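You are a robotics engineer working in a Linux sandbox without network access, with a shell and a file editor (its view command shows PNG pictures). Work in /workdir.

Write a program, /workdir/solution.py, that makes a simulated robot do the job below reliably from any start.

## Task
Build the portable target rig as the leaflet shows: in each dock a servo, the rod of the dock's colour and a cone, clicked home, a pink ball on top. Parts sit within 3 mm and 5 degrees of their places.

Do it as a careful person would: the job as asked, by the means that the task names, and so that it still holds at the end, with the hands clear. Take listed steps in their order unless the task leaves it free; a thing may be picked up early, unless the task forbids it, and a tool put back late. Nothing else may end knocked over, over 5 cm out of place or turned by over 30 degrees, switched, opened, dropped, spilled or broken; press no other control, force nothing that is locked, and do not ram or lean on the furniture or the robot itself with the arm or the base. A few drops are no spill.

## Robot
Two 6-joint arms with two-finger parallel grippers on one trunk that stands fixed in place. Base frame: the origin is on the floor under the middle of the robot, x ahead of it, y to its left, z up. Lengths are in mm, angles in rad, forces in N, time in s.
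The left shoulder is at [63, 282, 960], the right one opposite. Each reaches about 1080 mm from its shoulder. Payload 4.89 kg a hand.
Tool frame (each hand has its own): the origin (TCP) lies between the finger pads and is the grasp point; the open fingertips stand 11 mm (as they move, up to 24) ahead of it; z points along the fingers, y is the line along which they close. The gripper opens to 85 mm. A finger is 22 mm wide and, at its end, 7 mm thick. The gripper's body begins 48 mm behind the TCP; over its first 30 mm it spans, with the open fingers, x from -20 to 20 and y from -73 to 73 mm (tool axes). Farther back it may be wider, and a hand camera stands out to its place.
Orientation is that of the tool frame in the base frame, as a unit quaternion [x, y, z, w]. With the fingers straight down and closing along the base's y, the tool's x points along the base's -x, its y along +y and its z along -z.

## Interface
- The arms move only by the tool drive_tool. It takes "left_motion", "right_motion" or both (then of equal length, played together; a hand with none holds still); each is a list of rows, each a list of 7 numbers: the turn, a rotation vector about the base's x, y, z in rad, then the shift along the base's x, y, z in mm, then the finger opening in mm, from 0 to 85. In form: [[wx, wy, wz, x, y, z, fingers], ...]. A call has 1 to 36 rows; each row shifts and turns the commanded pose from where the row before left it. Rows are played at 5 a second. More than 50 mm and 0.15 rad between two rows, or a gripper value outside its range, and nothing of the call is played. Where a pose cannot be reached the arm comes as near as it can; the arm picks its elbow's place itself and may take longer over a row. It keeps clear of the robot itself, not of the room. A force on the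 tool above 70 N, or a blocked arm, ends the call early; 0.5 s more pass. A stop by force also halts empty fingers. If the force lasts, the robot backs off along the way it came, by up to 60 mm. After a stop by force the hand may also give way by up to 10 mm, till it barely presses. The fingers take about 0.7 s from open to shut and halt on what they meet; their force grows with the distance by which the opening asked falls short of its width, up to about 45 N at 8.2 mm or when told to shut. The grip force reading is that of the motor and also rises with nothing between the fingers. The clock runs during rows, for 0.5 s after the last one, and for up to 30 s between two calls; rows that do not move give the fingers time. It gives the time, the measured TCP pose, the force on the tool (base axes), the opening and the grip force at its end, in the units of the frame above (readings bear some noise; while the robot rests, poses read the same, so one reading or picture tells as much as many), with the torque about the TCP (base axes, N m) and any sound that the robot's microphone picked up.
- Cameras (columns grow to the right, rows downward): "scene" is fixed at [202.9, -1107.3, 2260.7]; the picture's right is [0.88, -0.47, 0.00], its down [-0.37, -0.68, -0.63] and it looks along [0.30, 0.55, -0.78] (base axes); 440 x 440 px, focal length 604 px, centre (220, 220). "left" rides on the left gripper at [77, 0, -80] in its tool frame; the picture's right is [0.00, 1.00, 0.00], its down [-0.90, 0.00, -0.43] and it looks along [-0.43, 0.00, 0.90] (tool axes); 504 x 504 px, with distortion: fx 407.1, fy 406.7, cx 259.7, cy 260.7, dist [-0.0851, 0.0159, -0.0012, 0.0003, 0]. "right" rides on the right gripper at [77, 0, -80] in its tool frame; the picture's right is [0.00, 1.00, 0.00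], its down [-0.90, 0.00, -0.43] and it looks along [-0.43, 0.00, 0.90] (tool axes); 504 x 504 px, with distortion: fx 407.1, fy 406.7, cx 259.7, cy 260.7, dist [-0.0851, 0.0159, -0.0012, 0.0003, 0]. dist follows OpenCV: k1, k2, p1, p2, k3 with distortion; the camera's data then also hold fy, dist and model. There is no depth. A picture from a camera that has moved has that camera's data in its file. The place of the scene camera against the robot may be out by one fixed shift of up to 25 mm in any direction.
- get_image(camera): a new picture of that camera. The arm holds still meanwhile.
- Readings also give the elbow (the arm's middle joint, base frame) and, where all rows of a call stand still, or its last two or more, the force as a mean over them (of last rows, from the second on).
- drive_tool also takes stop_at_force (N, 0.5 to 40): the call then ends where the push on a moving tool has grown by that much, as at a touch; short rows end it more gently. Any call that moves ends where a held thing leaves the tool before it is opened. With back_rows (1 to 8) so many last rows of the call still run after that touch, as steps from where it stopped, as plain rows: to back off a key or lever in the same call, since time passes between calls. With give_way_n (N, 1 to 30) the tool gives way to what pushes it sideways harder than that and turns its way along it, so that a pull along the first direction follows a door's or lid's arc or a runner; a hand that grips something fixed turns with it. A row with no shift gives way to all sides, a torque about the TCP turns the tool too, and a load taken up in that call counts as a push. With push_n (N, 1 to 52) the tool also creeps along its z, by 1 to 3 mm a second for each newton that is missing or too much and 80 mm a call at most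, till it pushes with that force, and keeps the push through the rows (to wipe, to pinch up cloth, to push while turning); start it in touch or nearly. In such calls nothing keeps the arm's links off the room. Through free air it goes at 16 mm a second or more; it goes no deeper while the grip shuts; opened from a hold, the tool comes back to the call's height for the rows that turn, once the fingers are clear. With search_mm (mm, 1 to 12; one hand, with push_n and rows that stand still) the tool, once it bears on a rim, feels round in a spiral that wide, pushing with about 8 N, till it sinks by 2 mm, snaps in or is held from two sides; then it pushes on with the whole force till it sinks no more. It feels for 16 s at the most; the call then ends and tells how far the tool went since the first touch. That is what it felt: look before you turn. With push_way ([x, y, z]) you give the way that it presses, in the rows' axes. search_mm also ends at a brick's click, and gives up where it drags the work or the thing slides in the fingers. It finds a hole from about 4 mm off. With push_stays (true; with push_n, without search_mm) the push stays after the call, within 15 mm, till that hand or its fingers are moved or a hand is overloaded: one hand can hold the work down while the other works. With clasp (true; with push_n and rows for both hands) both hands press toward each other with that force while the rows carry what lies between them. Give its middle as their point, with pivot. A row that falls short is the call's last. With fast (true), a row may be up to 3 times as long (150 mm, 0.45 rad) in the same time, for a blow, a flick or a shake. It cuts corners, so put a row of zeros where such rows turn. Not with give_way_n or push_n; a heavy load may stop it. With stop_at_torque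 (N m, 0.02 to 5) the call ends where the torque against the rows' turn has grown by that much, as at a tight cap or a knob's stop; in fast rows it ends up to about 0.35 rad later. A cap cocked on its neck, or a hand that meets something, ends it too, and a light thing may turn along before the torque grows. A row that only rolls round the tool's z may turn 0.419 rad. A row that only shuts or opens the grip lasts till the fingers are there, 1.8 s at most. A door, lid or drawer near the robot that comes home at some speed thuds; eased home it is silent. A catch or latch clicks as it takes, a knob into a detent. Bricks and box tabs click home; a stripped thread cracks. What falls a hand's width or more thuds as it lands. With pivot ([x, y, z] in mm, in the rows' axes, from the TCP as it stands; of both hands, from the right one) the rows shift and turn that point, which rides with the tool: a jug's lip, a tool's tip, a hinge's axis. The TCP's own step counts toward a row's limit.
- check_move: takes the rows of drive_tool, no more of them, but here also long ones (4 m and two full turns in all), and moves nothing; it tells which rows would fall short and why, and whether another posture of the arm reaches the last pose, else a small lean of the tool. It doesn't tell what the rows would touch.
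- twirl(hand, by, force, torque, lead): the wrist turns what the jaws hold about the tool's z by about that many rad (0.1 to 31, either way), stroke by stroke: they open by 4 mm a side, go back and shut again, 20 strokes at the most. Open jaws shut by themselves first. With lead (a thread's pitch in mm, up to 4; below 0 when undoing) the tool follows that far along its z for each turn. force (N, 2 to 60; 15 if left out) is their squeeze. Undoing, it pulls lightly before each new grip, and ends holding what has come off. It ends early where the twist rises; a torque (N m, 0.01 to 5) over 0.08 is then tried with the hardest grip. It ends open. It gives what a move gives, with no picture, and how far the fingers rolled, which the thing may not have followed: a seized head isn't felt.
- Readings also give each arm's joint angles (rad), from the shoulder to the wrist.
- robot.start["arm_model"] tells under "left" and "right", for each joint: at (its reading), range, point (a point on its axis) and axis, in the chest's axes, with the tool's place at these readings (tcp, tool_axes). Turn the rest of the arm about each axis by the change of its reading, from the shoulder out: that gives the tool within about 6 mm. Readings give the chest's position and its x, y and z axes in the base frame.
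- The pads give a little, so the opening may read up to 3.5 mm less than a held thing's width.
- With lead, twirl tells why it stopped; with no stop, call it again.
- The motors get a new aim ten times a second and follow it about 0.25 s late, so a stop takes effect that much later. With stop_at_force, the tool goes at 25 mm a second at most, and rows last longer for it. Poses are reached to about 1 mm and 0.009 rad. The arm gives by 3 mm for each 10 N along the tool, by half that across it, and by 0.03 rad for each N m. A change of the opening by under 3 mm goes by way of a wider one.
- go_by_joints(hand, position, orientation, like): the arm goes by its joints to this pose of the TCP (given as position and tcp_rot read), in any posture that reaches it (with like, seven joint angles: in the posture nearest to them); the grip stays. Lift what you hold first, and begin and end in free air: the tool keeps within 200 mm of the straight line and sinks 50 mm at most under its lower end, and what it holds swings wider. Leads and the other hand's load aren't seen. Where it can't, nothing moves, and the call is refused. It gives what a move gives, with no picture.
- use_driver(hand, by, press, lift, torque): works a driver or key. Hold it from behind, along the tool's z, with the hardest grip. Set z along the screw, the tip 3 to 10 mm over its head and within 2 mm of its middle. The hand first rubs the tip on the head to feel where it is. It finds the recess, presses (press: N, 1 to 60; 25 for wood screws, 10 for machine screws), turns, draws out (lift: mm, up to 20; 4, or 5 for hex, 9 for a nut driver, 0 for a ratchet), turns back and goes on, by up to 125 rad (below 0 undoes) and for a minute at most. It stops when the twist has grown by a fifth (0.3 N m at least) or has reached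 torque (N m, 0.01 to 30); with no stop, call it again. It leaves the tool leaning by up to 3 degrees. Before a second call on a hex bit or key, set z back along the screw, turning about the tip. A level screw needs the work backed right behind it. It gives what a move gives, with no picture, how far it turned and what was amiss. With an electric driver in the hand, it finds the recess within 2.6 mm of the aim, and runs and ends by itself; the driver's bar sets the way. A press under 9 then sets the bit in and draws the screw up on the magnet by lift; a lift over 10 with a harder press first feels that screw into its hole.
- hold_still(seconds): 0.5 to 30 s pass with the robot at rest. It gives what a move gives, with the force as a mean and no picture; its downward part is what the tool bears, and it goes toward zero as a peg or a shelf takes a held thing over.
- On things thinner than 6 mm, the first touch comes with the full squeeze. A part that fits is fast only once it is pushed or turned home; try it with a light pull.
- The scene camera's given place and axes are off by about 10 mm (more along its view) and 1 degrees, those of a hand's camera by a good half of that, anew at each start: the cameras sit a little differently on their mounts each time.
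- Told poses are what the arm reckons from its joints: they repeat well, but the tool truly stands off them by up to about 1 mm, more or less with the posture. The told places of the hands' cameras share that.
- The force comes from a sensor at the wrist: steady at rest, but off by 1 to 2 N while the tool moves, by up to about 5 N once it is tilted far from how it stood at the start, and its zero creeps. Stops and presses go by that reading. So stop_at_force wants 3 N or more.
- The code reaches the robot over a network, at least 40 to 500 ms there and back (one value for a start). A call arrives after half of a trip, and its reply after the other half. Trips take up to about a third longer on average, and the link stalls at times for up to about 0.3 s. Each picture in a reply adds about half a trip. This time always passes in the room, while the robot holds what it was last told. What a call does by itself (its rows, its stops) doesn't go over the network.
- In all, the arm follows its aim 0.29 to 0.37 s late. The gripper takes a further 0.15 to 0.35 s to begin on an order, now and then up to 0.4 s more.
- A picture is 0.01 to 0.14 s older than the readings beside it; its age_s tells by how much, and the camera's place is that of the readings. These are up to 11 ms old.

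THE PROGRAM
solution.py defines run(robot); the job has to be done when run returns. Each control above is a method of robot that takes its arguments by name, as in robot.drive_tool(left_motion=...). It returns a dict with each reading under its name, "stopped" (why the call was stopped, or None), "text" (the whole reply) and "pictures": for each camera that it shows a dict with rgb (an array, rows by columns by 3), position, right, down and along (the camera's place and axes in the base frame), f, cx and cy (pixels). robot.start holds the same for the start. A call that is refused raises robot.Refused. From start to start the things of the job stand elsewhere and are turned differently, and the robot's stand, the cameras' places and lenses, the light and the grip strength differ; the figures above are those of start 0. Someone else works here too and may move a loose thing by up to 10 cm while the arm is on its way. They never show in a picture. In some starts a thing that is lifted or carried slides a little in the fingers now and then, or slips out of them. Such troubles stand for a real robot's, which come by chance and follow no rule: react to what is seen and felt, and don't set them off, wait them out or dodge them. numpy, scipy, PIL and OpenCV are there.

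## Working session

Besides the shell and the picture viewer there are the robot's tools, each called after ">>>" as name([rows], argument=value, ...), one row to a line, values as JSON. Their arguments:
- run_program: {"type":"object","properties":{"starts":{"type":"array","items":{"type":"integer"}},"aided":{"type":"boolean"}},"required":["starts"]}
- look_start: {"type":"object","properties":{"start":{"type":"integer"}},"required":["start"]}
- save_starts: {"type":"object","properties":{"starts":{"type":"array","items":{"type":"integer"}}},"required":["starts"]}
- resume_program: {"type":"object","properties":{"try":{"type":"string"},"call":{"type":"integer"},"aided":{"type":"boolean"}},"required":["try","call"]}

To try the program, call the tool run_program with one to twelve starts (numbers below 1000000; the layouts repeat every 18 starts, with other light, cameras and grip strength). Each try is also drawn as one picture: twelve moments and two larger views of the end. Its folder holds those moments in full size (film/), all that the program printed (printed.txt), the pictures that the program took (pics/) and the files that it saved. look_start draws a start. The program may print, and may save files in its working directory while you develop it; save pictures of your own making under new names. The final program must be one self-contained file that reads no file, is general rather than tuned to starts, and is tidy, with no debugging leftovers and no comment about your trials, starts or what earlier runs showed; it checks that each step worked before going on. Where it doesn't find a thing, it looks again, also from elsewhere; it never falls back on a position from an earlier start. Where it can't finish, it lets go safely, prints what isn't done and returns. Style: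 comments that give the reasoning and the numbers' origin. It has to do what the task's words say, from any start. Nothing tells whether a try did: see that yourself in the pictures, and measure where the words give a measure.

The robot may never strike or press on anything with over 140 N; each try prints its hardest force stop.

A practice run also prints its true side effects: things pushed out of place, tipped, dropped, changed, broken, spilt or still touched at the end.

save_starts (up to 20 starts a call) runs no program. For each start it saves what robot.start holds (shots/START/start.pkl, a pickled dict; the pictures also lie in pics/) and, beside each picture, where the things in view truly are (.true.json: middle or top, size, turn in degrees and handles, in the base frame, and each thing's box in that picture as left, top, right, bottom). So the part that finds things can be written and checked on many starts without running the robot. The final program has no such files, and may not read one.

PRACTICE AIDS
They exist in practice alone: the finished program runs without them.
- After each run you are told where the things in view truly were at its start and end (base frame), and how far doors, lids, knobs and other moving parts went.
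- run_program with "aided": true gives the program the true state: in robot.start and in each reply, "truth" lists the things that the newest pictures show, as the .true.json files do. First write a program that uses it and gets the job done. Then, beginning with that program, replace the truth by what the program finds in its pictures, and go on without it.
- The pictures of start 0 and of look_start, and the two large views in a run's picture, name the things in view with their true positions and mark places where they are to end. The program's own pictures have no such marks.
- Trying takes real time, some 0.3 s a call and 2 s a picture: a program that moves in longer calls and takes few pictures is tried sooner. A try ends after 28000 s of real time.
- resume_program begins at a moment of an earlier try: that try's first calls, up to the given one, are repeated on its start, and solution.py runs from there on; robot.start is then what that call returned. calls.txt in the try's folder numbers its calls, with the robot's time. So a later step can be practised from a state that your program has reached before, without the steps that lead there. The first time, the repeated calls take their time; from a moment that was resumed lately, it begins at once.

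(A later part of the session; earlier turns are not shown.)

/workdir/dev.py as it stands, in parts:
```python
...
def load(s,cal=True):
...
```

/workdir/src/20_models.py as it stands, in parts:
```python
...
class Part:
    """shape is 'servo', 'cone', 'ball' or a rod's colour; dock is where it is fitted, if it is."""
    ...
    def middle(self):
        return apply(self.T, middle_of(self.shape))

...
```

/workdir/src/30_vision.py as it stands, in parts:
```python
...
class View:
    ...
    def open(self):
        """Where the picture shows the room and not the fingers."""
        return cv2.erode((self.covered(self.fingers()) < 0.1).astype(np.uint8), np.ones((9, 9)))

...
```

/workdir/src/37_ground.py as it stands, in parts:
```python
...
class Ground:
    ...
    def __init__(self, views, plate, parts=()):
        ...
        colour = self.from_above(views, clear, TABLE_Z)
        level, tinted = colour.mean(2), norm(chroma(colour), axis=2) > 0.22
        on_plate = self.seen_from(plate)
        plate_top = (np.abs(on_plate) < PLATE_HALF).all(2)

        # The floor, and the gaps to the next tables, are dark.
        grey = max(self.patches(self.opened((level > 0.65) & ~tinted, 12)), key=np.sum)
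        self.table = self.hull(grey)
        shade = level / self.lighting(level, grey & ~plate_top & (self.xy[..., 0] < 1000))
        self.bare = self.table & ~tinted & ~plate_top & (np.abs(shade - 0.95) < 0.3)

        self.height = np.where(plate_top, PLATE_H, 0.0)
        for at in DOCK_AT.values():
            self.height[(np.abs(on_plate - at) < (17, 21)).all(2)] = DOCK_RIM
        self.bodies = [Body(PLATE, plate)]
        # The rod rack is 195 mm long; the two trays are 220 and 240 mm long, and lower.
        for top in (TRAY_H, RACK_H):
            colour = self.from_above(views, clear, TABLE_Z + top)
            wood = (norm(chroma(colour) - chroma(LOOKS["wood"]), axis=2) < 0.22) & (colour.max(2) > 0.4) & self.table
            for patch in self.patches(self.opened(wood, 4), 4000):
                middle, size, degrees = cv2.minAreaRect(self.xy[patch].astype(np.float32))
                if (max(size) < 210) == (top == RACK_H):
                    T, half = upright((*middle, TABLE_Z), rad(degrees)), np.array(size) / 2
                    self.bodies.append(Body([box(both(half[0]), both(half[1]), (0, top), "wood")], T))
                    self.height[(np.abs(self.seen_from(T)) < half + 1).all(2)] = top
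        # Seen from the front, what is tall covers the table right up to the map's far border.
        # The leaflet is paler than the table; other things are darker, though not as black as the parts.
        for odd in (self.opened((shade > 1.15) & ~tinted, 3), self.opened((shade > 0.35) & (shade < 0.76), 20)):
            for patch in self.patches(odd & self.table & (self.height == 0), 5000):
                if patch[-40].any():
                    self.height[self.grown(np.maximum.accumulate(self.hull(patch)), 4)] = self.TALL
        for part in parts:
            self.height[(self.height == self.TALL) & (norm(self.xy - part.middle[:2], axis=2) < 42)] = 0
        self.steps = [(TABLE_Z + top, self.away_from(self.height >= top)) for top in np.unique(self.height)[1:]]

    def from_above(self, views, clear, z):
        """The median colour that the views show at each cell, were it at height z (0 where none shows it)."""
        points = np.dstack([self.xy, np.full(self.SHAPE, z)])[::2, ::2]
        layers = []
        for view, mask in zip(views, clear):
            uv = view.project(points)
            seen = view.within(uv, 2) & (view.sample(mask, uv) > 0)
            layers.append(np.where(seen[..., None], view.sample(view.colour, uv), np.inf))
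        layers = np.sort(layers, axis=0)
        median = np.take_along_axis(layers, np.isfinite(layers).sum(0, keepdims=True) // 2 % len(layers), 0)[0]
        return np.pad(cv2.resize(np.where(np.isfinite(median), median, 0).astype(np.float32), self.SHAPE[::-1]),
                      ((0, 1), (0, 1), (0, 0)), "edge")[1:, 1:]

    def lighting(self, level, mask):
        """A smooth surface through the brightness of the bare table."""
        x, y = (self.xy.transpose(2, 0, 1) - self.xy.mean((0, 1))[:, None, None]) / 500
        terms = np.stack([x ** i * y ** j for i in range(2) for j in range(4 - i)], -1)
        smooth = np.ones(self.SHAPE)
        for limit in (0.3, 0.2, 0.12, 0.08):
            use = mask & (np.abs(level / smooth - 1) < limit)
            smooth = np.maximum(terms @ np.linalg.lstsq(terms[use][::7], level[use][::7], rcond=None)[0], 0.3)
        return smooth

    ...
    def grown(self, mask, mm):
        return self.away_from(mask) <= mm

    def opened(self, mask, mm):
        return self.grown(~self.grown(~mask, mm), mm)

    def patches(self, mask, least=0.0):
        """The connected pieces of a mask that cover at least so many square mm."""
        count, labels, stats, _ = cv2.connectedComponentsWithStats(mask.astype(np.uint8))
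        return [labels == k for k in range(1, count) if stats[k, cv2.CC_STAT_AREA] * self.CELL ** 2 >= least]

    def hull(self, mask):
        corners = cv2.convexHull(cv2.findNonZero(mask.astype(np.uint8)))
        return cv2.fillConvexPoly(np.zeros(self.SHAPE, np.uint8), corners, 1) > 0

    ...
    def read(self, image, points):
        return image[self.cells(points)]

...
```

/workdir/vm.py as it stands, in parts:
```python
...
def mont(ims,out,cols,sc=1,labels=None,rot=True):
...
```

```bash
cd /workdir && cat t.py truth.py vm.py xlib.py e3.py; ls runs; cat runs/005_start0/printed.txt | head -80
```

```text
from dev import *
ims=[]
for s in range(18):
    V,P=load(s); F=[Part(*e) for e in pickle.load(open(f'cache/parts{s}.pkl','rb'))]; G=Ground(V,P,F); c=G.from_above(V,[v.open for v in V],740)
    im=np.clip(c*150,0,255).astype(np.uint8); im[~G.bare]//=2
    for m,c in ((G.table,(0,255,0)),(G.height>300,(255,0,0)),(G.height==RACK_H,(0,0,255)),(G.height==TRAY_H,(255,0,255))):
        cv2.drawContours(im,cv2.findContours(m.astype(np.uint8),cv2.RETR_LIST,cv2.CHAIN_APPROX_NONE)[0],-1,c,2)
    for p in F: cv2.circle(im,tuple(int(a) for a in G.cells(p.middle)[::-1]),4,(255,255,0),-1)
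    ims.append(im)
mont(ims,'v/a.png',3,0.6)
import json
def truth(s):
    out={}
    for c in ('scene','right','left'):
        for t in json.load(open(f'shots/{s}/pics/000_{c}.true.json'))['things']:
            out[(t['name'],tuple(t['centre']))]=t
    return sorted(out.values(),key=lambda t:(t['name'],t['centre'][1]))
if __name__=='__main__':
    for s in range(18):
        T=truth(s)
        print('start',s)
        for n in ('servo','cone','target ball','rod'):
            print('  ',n,' '.join('%s(%d,%d,%d|%d%s)'%(t['name'][:3] if n=='rod' else '',*t['centre'],t['yaw'],(' T%d'%t['tilt'] if t['tilt'] else '')) for t in T if n in t['name']))
        print('  other',[t['name'] for t in T if not any(n in t['name'] for n in ('servo','cone','target ball','rod'))])
import sys, cv2, numpy as np, pickle
def mont(ims,out,cols,sc=1,labels=None,rot=True):
    o=[]
    for i,im in enumerate(ims):
        im=im[::-1,::-1] if rot else im
        im=cv2.resize(im,None,fx=sc,fy=sc,interpolation=cv2.INTER_CUBIC if sc>1 else cv2.INTER_AREA).copy()
        cv2.putText(im,str(labels[i] if labels is not None else i),(3,16),0,0.55,(255,255,0),1); o.append(im)
    while len(o)%cols:o.append(o[0]*0)
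    cv2.imwrite(out,np.vstack([np.hstack(o[i:i+cols]) for i in range(0,len(o),cols)])[:,:,::-1])
import numpy as np, time, pickle
from scipy.spatial.transform import Rotation as Rot
DOWN=np.diag([-1.,1.,-1.])
CAM_P=np.array([77.,0,-80]); CAM_R=np.array([[0,1,0],[-0.9022,0,-0.4314],[-0.4314,0,0.9022]]).T
def Rz(a): return Rot.from_rotvec([0,0,a]).as_matrix()
def Ry(a): return Rot.from_rotvec([0,a,0]).as_matrix()
def Rx(a): return Rot.from_rotvec([a,0,0]).as_matrix()
rad=np.radians
class X:
    def __init__(s,robot):
        s.r=robot; s.last=robot.start; s.g={h:min(85,robot.start[h+'_finger_gap']) for h in('left','right')}; s.n=0
    def pose(s,h): return np.array(s.last[h+'_position']),Rot.from_quat(s.last[h+'_tcp_rot']).as_matrix()
    def call(s,name,**k):
        t=time.time(); r=getattr(s.r,name)(**k)
        if 'left_position' in r or 'right_position' in r: s.last={**s.last,**r}
        s.n+=1
        return r
    def show(s,h,r,tag=''):
        print(s.n,tag,h,'t',r.get('t'),r.get(h+'_position'),'F',r.get(h+'_force'),'T',r.get(h+'_wrist_torque'),'gap',r.get(h+'_finger_gap'),r.get(h+'_gripper_force'),'stop',r['stopped'],{k:v for k,v in r.items() if not k.startswith(('left_','right_','chest')) and 'allow a turn' not in k and k not in('t','text','pictures','stopped','truth','arm_model')})
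    def move(s,h,p=None,R=None,g=None,step=45,rstep=0.14,hold=0,tag='',**k):
        p0,R0=s.pose(h)
        p=p0 if p is None else np.array(p,float); R=R0 if R is None else R
        if g is not None: s.g[h]=g
        w=Rot.from_matrix(R@R0.T).as_rotvec(); d=p-p0
        n=int(max(1,np.ceil(np.linalg.norm(d)/step),np.ceil(np.linalg.norm(w)/rstep)))
        rows=[[*map(float,w/n),*map(float,d/n),s.g[h]]]*n+[[0]*6+[s.g[h]]]*hold
        while rows:
            r=s.call('drive_tool',**{h+'_motion':rows[:36]},**k); rows=rows[36:]
            if r['stopped']: break
        s.show(h,r,tag)
        return r
    def aim(s,h,target,dist,yaw,pitch):
        # camera looks at target; pitch 0 = straight down, yaw about z
        R=Rz(rad(yaw))@Ry(-rad(pitch)+np.arcsin(.4314))@DOWN
        along=R@CAM_R[:,2]
        return np.array(target)-dist*along-R@CAM_P,R
    def pic(s,h,name=None):
        r=s.call('get_image',camera=h)
        return r['pictures'][h]
def ik(h,p,R):
    s=1 if h=='left' else -1
    B=np.array([60,s*420,960.]); z=R[:,2]; W=np.array(p)-242*z; d=W-B
    psi=np.arctan2(d[1],d[0])+s*np.arcsin(134/np.hypot(d[0],d[1]))
    u=np.array([np.cos(psi),np.sin(psi),0]); n=np.array([-u[1],u[0],0])
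    a=np.cross(z,n); a/=np.linalg.norm(a)
    w=W-100*a-B; L=np.hypot(w@u,w[2])
    j7=-s*np.arctan2(np.cross(-a,R[:,0])@z,-a@R[:,0])
    return L,j7,w[2]+960
def aim(target,dist,yaw,pitch,roll=0):
    R=Rz(rad(yaw))@Ry(-rad(pitch)+np.arcsin(.4314))@DOWN
    along=R@CAM_R[:,2]
    R=Rot.from_rotvec(along*rad(roll)).as_matrix()@R
    return np.array(target)-dist*along-R@CAM_P,R
def keep(x,h,tag,store,cam=None):
    r=x.call('get_image',camera=cam or h)
    store.append({'tag':tag,'hand':cam or h,'pic':r['pictures'][cam or h],'read':{k:v for k,v in x.last.items() if k not in('pictures','text','arm_model')},'keys':list(r.keys())})
def grasp_R(close_deg,tilt):
    # closing axis at azimuth close_deg, tool leaning so that it points toward azimuth close_deg-90
    return Rz(rad(close_deg-90))@Ry(-rad(tilt))@DOWN
def fine(x,h,p,R,**k):
    x.move(h,p,R,hold=1,**k)
def push(x,h,n,rows=8,tag='push',**k):
    r=x.call('drive_tool',**{h+'_motion':[[0]*6+[x.g[h]]]*rows},push_n=n,push_way=[0,0,-1],**k); x.show(h,r,tag); return r
def run(robot):
    x=X(robot); S=[]; h='left'
    x.move('right',[480,-420,1080],DOWN)
    # A: straight, exact, thin grip
    R=grasp_R(-136+90+180,0)
    x.move(h,[673,158,900],R,g=55); fine(x,h,[673,158,787],R); x.move(h,g=0,tag='shut'); keep(x,h,'A0',S)
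    x.move(h,[673,158,860]); R=grasp_R(180,0)
    x.move(h,[790,130,860],R); fine(x,h,[790,130,815],R); keep(x,h,'A1',S)
    for i in range(8):
        p,_=x.pose(h); x.move(h,[790,130,810-2.5*i],R,hold=2,tag='down')
        if abs(x.last['left_force'][2])>30: break
    push(x,h,35); keep(x,h,'A2',S)
    p,_=x.pose(h); x.move(h,p+[0,0,4],stop_at_force=8,hold=2,tag='pull')
    x.move(h,g=55,tag='open'); p,_=x.pose(h); x.move(h,p+[0,0,110])
    # B: wide grip, 2.5 mm off, search
    R=grasp_R(-57+180,0)
    x.move(h,[657,21,900],R,g=75); fine(x,h,[657,21,790],R); x.move(h,g=0,tag='shut')
    x.move(h,[657,21,860]); R=grasp_R(90,0)
    x.move(h,[792,-18.5,860],R); fine(x,h,[792,-18.5,816],R); keep(x,h,'B1',S)
    x.move(h,[792,-18.5,798],R,stop_at_force=6,tag='touch')
    push(x,h,35,4,search_mm=5); keep(x,h,'B2',S)
    push(x,h,35)
    x.move(h,g=75,tag='open'); p,_=x.pose(h); x.move(h,p+[0,0,130])
    # red rod, straight, on the sleeve
    R=DOWN
    x.move(h,[801,276,980],R,g=30); fine(x,h,[801,276,797],R); x.move(h,g=0,tag='shut')
    x.move(h,[801,276,830],step=10,tag='lift');x.move(h,[801,276,950]); x.move(h,[790,130,950]); fine(x,h,[790,130,896],R); keep(x,h,'R1',S)
    for i in range(14):
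        x.move(h,[790,130,889-2*i],R,hold=2,tag='down')
        if abs(x.last['left_force'][2])>30: break
    push(x,h,35); keep(x,h,'R2',S)
    x.move(h,g=30,tag='open'); p,_=x.pose(h); x.move(h,p+[0,0,110])
    # yellow rod, tilted 35, on the shaft, 2 mm off
    R=grasp_R(60,35)
    x.move(h,[791,345,1000],R,g=30); x.move(h,[791-60*np.cos(rad(30)),345+30,900]); fine(x,h,[791,345,822],R); x.move(h,g=0,tag='shut')
    x.move(h,[791,345,860],step=10,tag='lift');x.move(h,[791,345,1030]); x.move(h,[791.5,-18.5,1030]); fine(x,h,[791.5,-18.5,922],R); keep(x,h,'Y1',S)
    x.move(h,[791.5,-18.5,900],R,stop_at_force=6,tag='touch')
    push(x,h,35,4,search_mm=5); keep(x,h,'Y2',S)
    push(x,h,35)
    x.move(h,g=30,tag='open'); p,_=x.pose(h); x.move(h,p-100*R[:,2]); x.move(h,[600,350,1060],DOWN,g=85)
    # cone by the rim onto the yellow rod
    h='right'; R=grasp_R(105,25)
    x.move(h,[850,-205,950],R,g=70); fine(x,h,[893,-193,802],R); x.move(h,g=0,tag='shut'); keep(x,h,'C0',S)
    x.move(h,[893,-193,900]); x.move(h,[840,-150,1020]); x.move(h,[790,-20,1020]); fine(x,h,[790,-20,985],R); keep(x,h,'C1',S)
    x.move(h,[790,-20,955],R,stop_at_force=6,tag='touch')
    push(x,h,35,4,search_mm=5); keep(x,h,'C2',S)
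    push(x,h,35)
    x.move(h,g=70,tag='open'); p,_=x.pose(h); x.move(h,p+[-20,-20,70])
    # ball
    R=DOWN
    x.move(h,[661,-289,1000],R,g=85); fine(x,h,[661,-289,775],R)
    for g in (58,55,52,48): x.move(h,g=g,hold=2,tag='shut')
    x.move(h,[661,-289,1040]); R=grasp_R(110,20); x.move(h,[790,-20,1040],R); keep(x,h,'K1',S)
    x.move(h,[790,-20,970],R,stop_at_force=4,tag='touch')
    x.move(h,g=80,hold=2,tag='open'); p,_=x.pose(h); x.move(h,p+[-20,-20,70]); keep(x,h,'K2',S)
    p,R=aim([790,50,900],380,30,70); x.move(h,[620,-100,1050]); x.move(h,p,R); keep(x,h,'end',S)
    pickle.dump(S,open('views.pkl','wb'))
002_start1
003_start0
004_start0
005_start0
006_start0
006_start1
006_start2
007_start10
007_start11
007_start12
007_start13
007_start14
007_start3
007_start4
007_start5
007_start6
007_start7
007_start8
007_start9
008_start15
008_start16
008_start17
1  right t 1.8 [479.9, -420.6, 1080.4] F [-0.5, -0.3, 0.3] T [0.04, -0.07, 0.0] gap 85.1 0.0 stop None {}
2  left t 3.8 [673.2, 158.3, 900.3] F [0.6, -0.2, 0.2] T [0.01, 0.09, 0.02] gap 55.1 0.1 stop None {}
3  left t 5.3 [673.3, 158.0, 786.2] F [0.1, -0.4, -0.4] T [0.06, 0.02, 0.01] gap 55.1 0.1 stop None {}
4 shut left t 6.9 [673.0, 158.2, 786.2] F [-0.2, -0.5, -0.3] T [0.08, -0.02, 0.0] gap 26.6 45.0 stop None {}
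6  left t 8.3 [672.2, 158.4, 860.5] F [-0.3, -0.3, -1.2] T [0.03, -0.05, -0.01] gap 26.6 44.7 stop None {}
7  left t 10.2 [790.4, 129.5, 860.0] F [-0.3, 0.3, -0.4] T [-0.06, -0.06, 0.0] gap 26.6 44.9 stop None {}
8  left t 11.6 [789.7, 130.0, 814.7] F [0.1, -0.3, -0.5] T [0.05, 0.01, 0.0] gap 26.6 44.7 stop None {}
10 down left t 13.2 [790.0, 129.7, 810.3] F [0.1, -0.2, -0.9] T [0.03, 0.01, 0.01] gap 26.6 44.8 stop None {}
11 down left t 14.6 [790.3, 130.8, 806.8] F [0.1, -0.1, -0.5] T [0.02, 0.01, 0.02] gap 26.6 44.3 stop None {}
12 down left t 16.0 [790.1, 129.8, 805.7] F [0.5, -0.2, -0.8] T [0.03, 0.06, 0.0] gap 26.6 44.6 stop None {}
13 down left t 17.4 [789.8, 129.8, 802.6] F [0.2, -0.3, -0.7] T [0.06, 0.03, 0.0] gap 26.6 45.0 stop None {}
14 down left t 18.7 [789.9, 129.8, 800.4] F [0.3, -0.3, 1.9] T [0.05, 0.02, 0.0] gap 26.6 45.3 stop None {}
15 down left t 20.1 [789.9, 130.3, 799.5] F [-0.3, 1.1, 4.9] T [-0.03, -0.03, 0.0] gap 26.6 44.8 stop None {'heard': 'snap'}
16 down left t 21.5 [789.9, 130.3, 799.5] F [-3.0, 1.4, 14.2] T [-0.02, 0.07, 0.0] gap 26.6 45.1 stop None {}
17 down left t 22.9 [790.1, 130.3, 799.4] F [-11.4, 4.7, 27.8] T [0.1, 0.03, -0.01] gap 26.6 44.7 stop None {}
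18 push left t 25.3 [790.1, 130.3, 799.4] F [-14.5, 5.2, 34.1] T [0.15, 0.04, -0.02] gap 26.6 44.8 stop None {}
20 pull left t 26.6 [790.0, 130.3, 799.4] F [-1.0, 0.3, 2.5] T [0.0, -0.05, 0.0] gap 26.6 45.0 stop stopped in row 3 (left hand): the force on the tool changed by as much as was asked; the commanded pose now lies on the row's line, as far along as the tool got {'stopped in row 3 (left hand)': "the force on the tool changed by as much as was asked; the commanded pose now lies on the row's line, as far along as the tool got"}
21 open left t 28.2 [790.8, 129.7, 798.3] F [0.2, 0.1, -0.5] T [-0.01, 0.03, 0.01] gap 54.8 0.2 stop None {}
22  left t 29.6 [790.3, 130.0, 909.2] F [0.7, 0.6, -0.4] T [-0.08, 0.09, -0.01] gap 54.8 0.0 stop None {}
23  left t 32.1 [657.3, 21.4, 899.1] F [0.1, 0.0, -0.1] T [0.0, 0.02, -0.02] gap 74.7 0.0 stop None {}
24  left t 33.7 [657.2, 21.2, 790.0] F [0.6, 0.3, -0.3] T [-0.06, 0.07, 0.0] gap 74.7 0.1 stop None {}
25 shut left t 36.0 [657.2, 21.3, 790.2] F [0.4, 0.2, -0.5] T [-0.05, 0.05, 0.0] gap 48.1 43.8 stop None {}
26  left t 37.1 [656.5, 20.4, 859.1] F [-0.2, -0.1, -1.3] T [0.02, -0.03, -0.02] gap 48.1 44.4 stop None {}
27  left t 38.9 [791.4, -18.3, 859.7] F [-0.6, 0.3, -1.2] T [-0.04, -0.09, 0.0] gap 48.1 44.7 stop None {}
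28  left t 40.1 [792.1, -18.8, 817.5] F [0.4, -0.3, -0.7] T [0.04, 0.05, -0.01] gap 48.1 44.0 stop None {}
30 touch left t 41.6 [792.3, -18.1, 810.8] F [-0.7, -0.2, 0.3] T [-0.01, 0.12, 0.01] gap 48.1 44.5 stop stopped in row 1 (left hand): the force on the tool changed by as much as was asked; the commanded pose now lies on the row's line, as far along as the tool got {'stopped in row 1 (left hand)': "the force on the tool changed by as much as was asked; the commanded pose now lies on the row's line, as far along as the tool got"}
31 push left t 46.7 [790.4, -19.9, 803.3] F [-3.5, 1.8, 3.8] T [-0.01, 0.06, -0.01] gap 48.1 44.2 stop stopped in row 4 (left hand): it sank and bears again, or is held from two sides; the commanded pose is now the measured one {'the left tool went since the first touch': [-1.9, -1.9, -7.4], 'heard': 'snap', 'stopped in row 4 (left hand)': 'it sank and bears again, or is held from two sides; the commanded pose is now the measured one'}
33 push left t 49.2 [790.4, -19.9, 803.3] F [-12.0, 6.4, 34.0] T [0.1, 0.38, -0.03] gap 48.1 44.4 stop None {}
34 open left t 51.5 [790.3, -19.9, 803.3] F [0.6, 0.0, 0.1] T [0.0, 0.08, 0.0] gap 74.7 0.1 stop None {}
35  left t 52.8 [790.8, -20.2, 914.7] F [0.2, 0.0, -0.9] T [0.01, 0.02, -0.03] gap 74.7 0.0 stop None {}
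36  left t 55.2 [801.1, 275.8, 979.6] F [0.2, 0.0, -0.3] T [0.01, 0.02, -0.01] gap 30.3 0.0 stop None {}
37  left t 57.2 [800.7, 275.9, 797.6] F [0.1, -0.1, -0.3] T [0.01, 0.0, 0.0] gap 30.3 0.1 stop None {}
38 shut left t 58.7 [800.7, 276.0, 797.5] F [0.2, 0.4, -0.2] T [-0.05, 0.01, -0.01] gap 12.9 45.0 stop None {}
39 lift left t 60.3 [801.7, 276.2, 829.8] F [0.0, 0.1, -0.2] T [-0.02, 0.0, -0.02] gap 12.9 44.9 stop None {}
40  left t 61.7 [801.4, 275.7, 949.7] F [-0.2, 0.2, -0.5] T [-0.03, -0.05, -0.02] gap 12.9 44.4 stop None {}
41  left t 63.3 [790.0, 130.3, 950.4] F [0.0, -0.3, -0.2] T [0.03, -0.01, 0.0] gap 12.9 44.7 stop None {}
42  left t 64.7 [789.9, 129.8, 895.8] F [0.4, -0.1, 0.4] T [0.02, 0.05, 0.0] gap 12.9 44.3 stop None {}
44 down left t 66.2 [790.1, 129.8, 888.8] F [0.1, 0.3, 0.0] T [-0.05, 0.01, 0.01] gap 12.9 44.9 stop None {}
45 down left t 67.6 [790.0, 129.7, 887.4] F [0.4, 0.1, -0.3] T [-0.02, 0.05, 0.0] gap 12.9 44.7 stop None {}
46 down left t 69.0 [790.2, 129.9, 885.2] F [0.2, -0.2, -0.3] T [-0.02, 0.02, 0.0] gap 12.9 44.5 stop None {}
47 down left t 70.4 [790.3, 130.0, 883.2] F [-0.1, 0.2, -0.3] T [-0.05, 0.01, -0.01] gap 12.9 45.5 stop None {}
48 down left t 71.8 [789.4, 130.4, 881.2] F [1.1, -0.7, 0.2] T [-0.08, -0.01, 0.0] gap 12.9 44.6 stop None {}
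49 down left t 73.2 [790.4, 130.1, 878.6] F [0.2, 0.3, -0.3] T [-0.06, 0.01, 0.0] gap 12.9 44.9 stop None {}
50 down left t 74.5 [790.1, 130.1, 876.9] F [-0.1, 0.2, -0.4] T [-0.06, 0.05, 0.0] gap 12.9 44.8 stop None {}
51 down left t 75.9 [790.1, 129.9, 874.9] F [-0.5, -0.5, -0.2] T [0.03, -0.03, -0.01] gap 12.9 44.7 stop None {}
52 down left t 77.3 [790.2, 129.9, 873.8] F [-0.1, 0.0, 2.5] T [0.0, -0.04, -0.01] gap 12.9 44.5 stop None {}
53 down left t 78.7 [790.2, 130.2, 872.7] F [-0.7, 0.7, 5.8] T [-0.03, 0.05, -0.01] gap 12.9 44.7 stop None {'heard': 'snap'}
54 down left t 80.1 [790.0, 130.3, 872.7] F [-0.5, -0.2, 11.1] T [-0.02, -0.03, 0.0] gap 12.9 44.8 stop None {}
55 down left t 81.5 [790.1, 130.0, 872.7] F [-3.4, 3.1, 23.3] T [0.1, 0.17, -0.02] gap 12.9 44.7 stop None {}
56 down left t 82.9 [789.9, 130.0, 872.6] F [-3.9, 3.1, 34.7] T [0.08, 0.2, -0.06] gap 12.9 44.5 stop None {}
57 push left t 85.2 [789.9, 130.0, 872.5] F [-4.1, 3.3, 34.6] T [0.06, 0.21, -0.07] gap 12.9 44.7 stop None {}
59 open left t 87.6 [789.8, 130.1, 872.5] F [0.0, 0.4, 0.0] T [-0.05, -0.02, 0.0] gap 30.3 0.0 stop None {}
60  left t 89.0 [789.3, 130.1, 963.4] F [-0.2, 0.3, -0.4] T [-0.04, -0.03, -0.02] gap 30.3 0.1 stop None {}
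61  left t 91.0 [790.6, 344.5, 1000.8] F [-0.1, -0.8, -1.3] T [0.04, -0.13, 0.05] gap 30.3 0.0 stop None {}
62  left t 92.4 [738.9, 374.9, 899.7] F [0.0, -0.8, -1.5] T [0.06, -0.12, 0.05] gap 30.3 0.0 stop None {}
63  left t 94.0 [791.4, 344.4, 821.8] F [0.1, -1.1, -1.1] T [0.08, -0.08, 0.07] gap 30.3 0.0 stop None {}
64 shut left t 95.6 [791.5, 344.6, 822.0] F [0.7, -1.0, -0.4] T [0.08, -0.16, 0.07] gap 7.8 44.8 stop None {}
65 lift left t 97.2 [791.1, 345.4, 859.9] F [-0.1, -1.1, -1.5] T [0.08, -0.11, 0.07] gap 7.8 44.4 stop None {}
66  left t 98.7 [791.0, 344.9, 1029.5] F [0.2, -1.3, -1.3] T [0.12, -0.06, 0.07] gap 7.8 44.5 stop None {}
67  left t 102.3 [792.1, -17.8, 1030.6] F [0.5, -0.8, -1.6] T [0.04, -0.05, 0.02] gap 7.8 44.5 stop None {}
68  left t 104.8 [791.4, -18.5, 921.9] F [0.0, -1.2, -1.2] T [0.11, -0.07, 0.06] gap 7.8 45.1 stop None {}
70 touch left t 106.4 [791.3, -19.3, 915.4] F [0.1, -1.4, -1.0] T [0.05, -0.08, 0.06] gap 7.8 44.9 stop stopped in row 1 (left hand): the force on the tool changed by as much as was asked; the commanded pose now lies on the row's line, as far along as the tool got {'stopped in row 1 (left hand)': "the force on the tool changed by as much as was asked; the commanded pose now lies on the row's line, as far along as the tool got"}
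71 push left t 110.2 [791.8, -20.2, 897.2] F [-0.1, -1.8, 2.2] T [0.1, -0.04, 0.05] gap 7.8 44.8 stop stopped in row 4 (left hand): it sank and bears again, or is held from two sides; the commanded pose is now the measured one {'the left tool went since the first touch': [0.2, -0.8, -0.8], 'heard': 'snap', 'stopped in row 4 (left hand)': 'it sank and bears again, or is held from two sides; the commanded pose is now the measured one'}
73 push left t 112.8 [791.5, -20.1, 897.1] F [-2.6, -0.4, 34.8] T [0.27, 0.39, 0.06] gap 7.8 45.0 stop None {}
74 open left t 115.2 [792.0, -20.5, 897.2] F [-0.4, -1.2, -1.2] T [0.09, -0.13, 0.09] gap 30.0 0.0 stop None {}
75  left t 116.6 [742.6, 8.5, 958.0] F [-0.1, -1.0, -0.9] T [0.1, -0.09, 0.06] gap 30.0 0.2 stop None {}
76  left t 119.2 [600.2, 349.3, 1059.9] F [0.1, -0.4, -0.3] T [0.06, 0.02, -0.02] gap 85.1 0.1 stop None {}
77  right t 122.9 [850.3, -205.7, 950.5] F [-1.4, 0.4, -0.1] T [-0.06, -0.19, -0.07] gap 70.3 0.1 stop None {}
78  right t 124.7 [893.0, -193.0, 801.6] F [-2.6, 0.1, 0.0] T [-0.02, -0.34, -0.04] gap 70.3 0.0 stop None {}
79 shut right t 127.9 [893.5, -192.3, 802.3] F [-2.1, 0.6, 0.4] T [-0.09, -0.27, -0.07] gap 48.1 44.8 stop None {}
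81  right t 129.4 [892.4, -192.8, 899.6] F [-2.5, 0.1, -0.7] T [0.0, -0.36, -0.07] gap 48.1 44.2 stop None {}
82  right t 131.0 [839.3, -150.0, 1019.4] F [-1.5, 0.2, 0.0] T [-0.01, -0.19, -0.05] gap 48.1 44.6 stop None {}
83  right t 132.8 [790.8, -20.0, 1021.2] F [-2.2, 0.3, -0.1] T [-0.03, -0.3, -0.05] gap 48.1 45.0 stop None {}
84  right t 133.9 [789.9, -19.9, 984.8] F [-2.0, 0.5, 0.4] T [-0.07, -0.23, -0.08] gap 48.1 44.9 stop None {}
86 touch right t 136.1 [790.3, -20.7, 962.3] F [-1.6, 0.5, 1.5] T [-0.17, -0.3, -0.06] gap 48.1 44.8 stop stopped in row 1 (right hand): the force on the tool changed by as much as was asked; the commanded pose now lies on the row's line, as far along as the tool got {'heard': 'snap', 'stopped in row 1 (right hand)': "the force on the tool changed by as much as was asked; the commanded pose now lies on the row's line, as far along as the tool got"}
87 push right t 153.5 [792.9, -16.3, 961.8] F [-7.2, -10.1, 7.4] T [-0.71, -0.26, 0.43] gap 47.7 43.0 stop None {'the right tool went since the first touch': [2.6, 4.3, -0.5]}
89 push right t 156.1 [793.4, -14.9, 955.2] F [-5.4, -8.0, 29.3] T [-0.14, -0.35, 0.35] gap 48.1 44.2 stop None {}
90 open right t 158.9 [792.8, -16.0, 955.4] F [-2.0, 1.0, 0.2] T [-0.14, -0.25, -0.11] gap 70.3 0.1 stop None {}
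91  right t 160.1 [773.3, -32.4, 1006.9] F [-2.2, -0.1, 0.2] T [0.01, -0.27, -0.05] gap 70.3 0.0 stop None {}
92  right t 162.3 [660.8, -289.7, 1000.0] F [-0.6, 0.2, -0.9] T [-0.05, -0.05, 0.01] gap 85.1 0.1 stop None {}
```

View /workdir/start0/pics/000_scene.png

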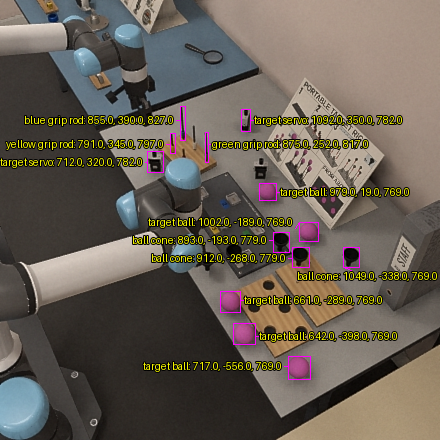

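```bash
cd /workdir && python3 - <<'E'
from dev import *
for s in range(18):
    F=[Part(*e) for e in pickle.load(open(f'cache/parts{s}.pkl','rb'))]
    P=pickle.load(open(f'cache/cal{s}.pkl','rb'))[0]
    print(s,'P%d'%P[1,3],' | '.join(k[0]+' '+' '.join('%d,%d%s'%(*p.middle[:2],'L' if p.lean>.3 else '') for p in F if p.kind==k) for k in('servo','cone','ball')), 'rods %d,%d'%tuple(np.mean([p.middle[:2] for p in F if p.kind=='rod'],0)))
S=pickle.load(open('runs/005_start0/views.pkl','rb'))
mont([e['pic']['rgb'] for e in S],'v/a.png',5,0.62,[e['tag'] for e in S])
E
```

```text
0 P-19 s 1010,111 1092,351 712,320 673,158 657,21 | c 912,-267 666,-139 1048,-337 893,-191 746,-160 | b 642,-397 718,-555 661,-288 979,19 1003,-187 rods 838,317
1 P-20 s 1022,314 974,473 705,393 835,508 719,474 | c 974,43 839,-242L 827,-68 829,-150 810,-436L | b 656,-233 781,-568 671,-134 971,-194 613,-414 rods 881,306
2 P-69 s 976,-19 721,217 692,388 693,333 662,-30 | c 1019,-473 674,-219 979,-179 683,-142 876,-31 | b 684,-606 653,-485 880,-607 1061,-319 638,-342 rods 844,306
3 P79 s 993,334 659,215 1004,477 700,486 735,336 | c 923,-362 939,-251 981,-483 811,-41 793,-265 | b 782,-467 973,53 682,-35 1022,-70 621,-223 rods 877,428
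4 P79 s 975,403 968,234 656,157 716,352 714,422 | c 769,-433 848,-437 982,-172 988,-65 885,-151L | b 783,-270 679,55 644,-306 787,-135 611,-198 rods 842,414
5 P80 s 1033,403 995,234 1030,515 706,212 686,417 | c 952,62L 917,-312 992,-114 830,98 675,-321L | b 730,-461 920,-454 739,-263 662,-220 688,-15 rods 831,433
6 P-20 s 740,296 686,96 781,512 1022,243 663,260 | c 979,-508 898,-317 642,-193 1100,-215 851,-44 | b 800,-541 1018,-110 642,-334 665,-91 635,-469 rods 913,305
7 P-69 s 1069,346 668,127 857,415 698,10 652,281 | c 999,98 1073,-241 1002,-56 713,-385 792,-514 | b 944,-584 678,-217 970,-223 686,-124 772,-284 rods 823,260
8 P79 s 1034,363 761,352 716,458 672,175 783,591 | c 1047,-76 967,-438 992,126 941,-273 809,-42 | b 707,-314 650,-82 850,-449 1010,43 1069,-191 rods 892,413
9 P-20 s 911,262 984,52 952,442 667,480 648,116 | c 981,-479L 880,-500 800,-229 756,-34 684,-410 | b 652,-193 790,-564 669,-82 948,-125 698,-324 rods 804,346
10 P-70 s 802,410 671,133 741,263 675,343 661,49 | c 665,-209 973,-119 942,-600 723,-583 914,-446 | b 846,-622 951,-242 784,-508 785,-284 629,-533 rods 945,265
11 P-20 s 975,17 972,140 661,202 744,304 | c 965,-460 1072,-317 695,-128 849,-47 715,-206 | b 958,-175 696,-558 651,-380 783,-370 783,-282 rods 902,325
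12 P-69 s 983,51 873,399 651,166 662,7 656,84 | c 1073,-367 1030,-203 832,-104 734,-495 765,-183 | b 664,-225 789,-623 642,-400 783,-419 783,-331 rods 805,250
13 P-120 s 1035,44 651,14 670,-88 723,251 653,158 | c 1013,-178 858,-564 901,-226 913,-454 645,-414 | b 783,-558 732,-334 639,-239 998,-292 rods 889,262
14 P30 s 916,494 1077,290 641,485 1012,288 676,397 | c 1057,-295 897,-507 934,-145 844,-82 692,-409 | b 708,-275 675,-63 787,-183 691,-151 692,-509 rods 898,347
15 P80 s 1040,140 1041,574 641,164 699,487 684,292 | c 698,-434 964,40 826,-136 869,-312 770,-233 | b 698,-309 957,-451 860,-481 670,43 1048,-142 rods 849,434
16 P-20 s 1002,263 986,125 753,429 700,177 705,356 | c 982,-546 957,-135 1038,-289 846,-247L 759,-234 | b 780,-574 783,-458 885,-566 654,-173 652,-444 rods 886,324
17 P-19 s 983,236 1060,402 691,484 772,485 648,137 | c 667,-61 866,-420 847,-169 792,-65 1045,52 | b 903,-545 777,-548 989,-158 632,-483 629,-214 rods 851,306
```

View /workdir/v/a.png

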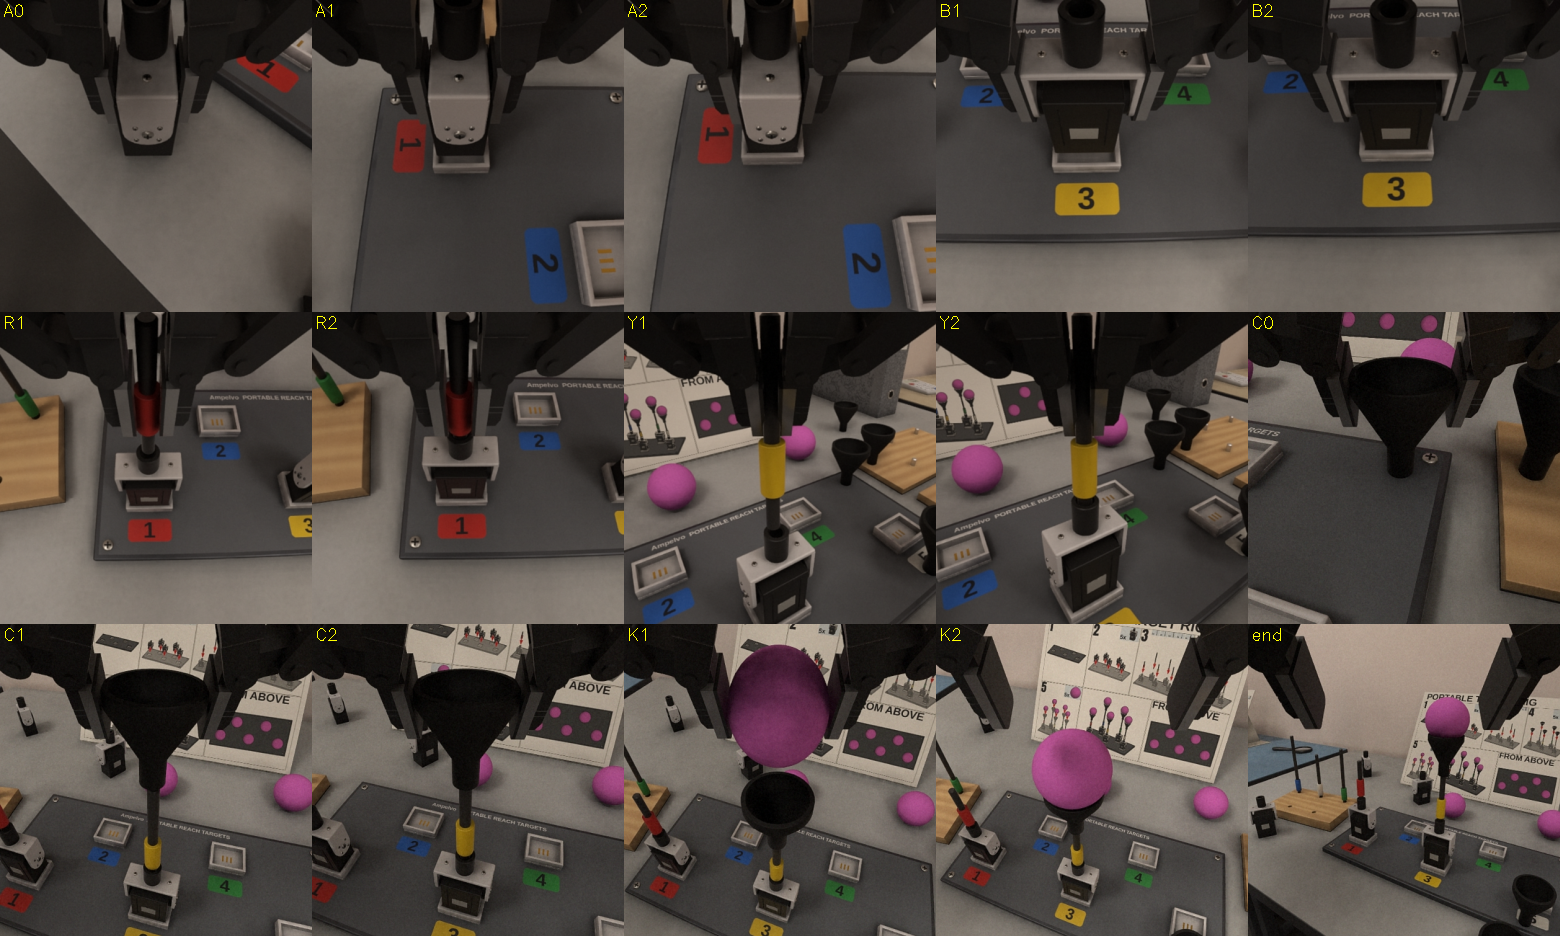

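```bash
cd /workdir && python3 - <<'E'
import re
p='src/37_ground.py'; s=open(p).read()
old=s[s.index("        shade = level / self.lighting"):s.index("        self.height = np.where(plate_top")]
s=s.replace(old,"\n")
old=s[s.index("        # Seen from the front, what is tall"):s.index("        for part in parts:\n            self.height")]
new='''        # What is tall spoils the estimate of the lighting, so that is made again without it.
        tall = np.zeros(self.SHAPE, bool)
        for _ in range(3):
            shade = level / self.lighting(level, grey & ~plate_top & ~self.grown(tall, 20))
            tall = self.tall_things(shade, tinted)
        self.height[tall] = self.TALL
        self.bare = self.table & ~tinted & (self.height == 0) & (np.abs(shade - 0.95) < 0.3)
'''
s=s.replace(old,new)
s=s.replace('''    def from_above(self''','''    def tall_things(self, shade, tinted):
        """Seen from the front, what is tall covers the table right up to the map's far border.

        The leaflet is paler than the table; other things are darker, though not as black as the parts."""
        tall = np.zeros(self.SHAPE, bool)
        for odd in (self.opened((shade > 1.15) & ~tinted, 3), self.opened((shade > 0.35) & (shade < 0.76), 20)):
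            for patch in self.patches(odd & self.table & (self.height == 0), 5000):
                if patch[-40].any():
                    tall |= self.grown(np.maximum.accumulate(self.hull(patch)), 4)
        return tall

    def from_above(self''')
s=s.replace("for i in range(2) for j in range(4 - i)","for i in range(3) for j in range(4 - i)")
open(p,'w').write(s)
E
python3 t.py
```

```text
(no output)
```

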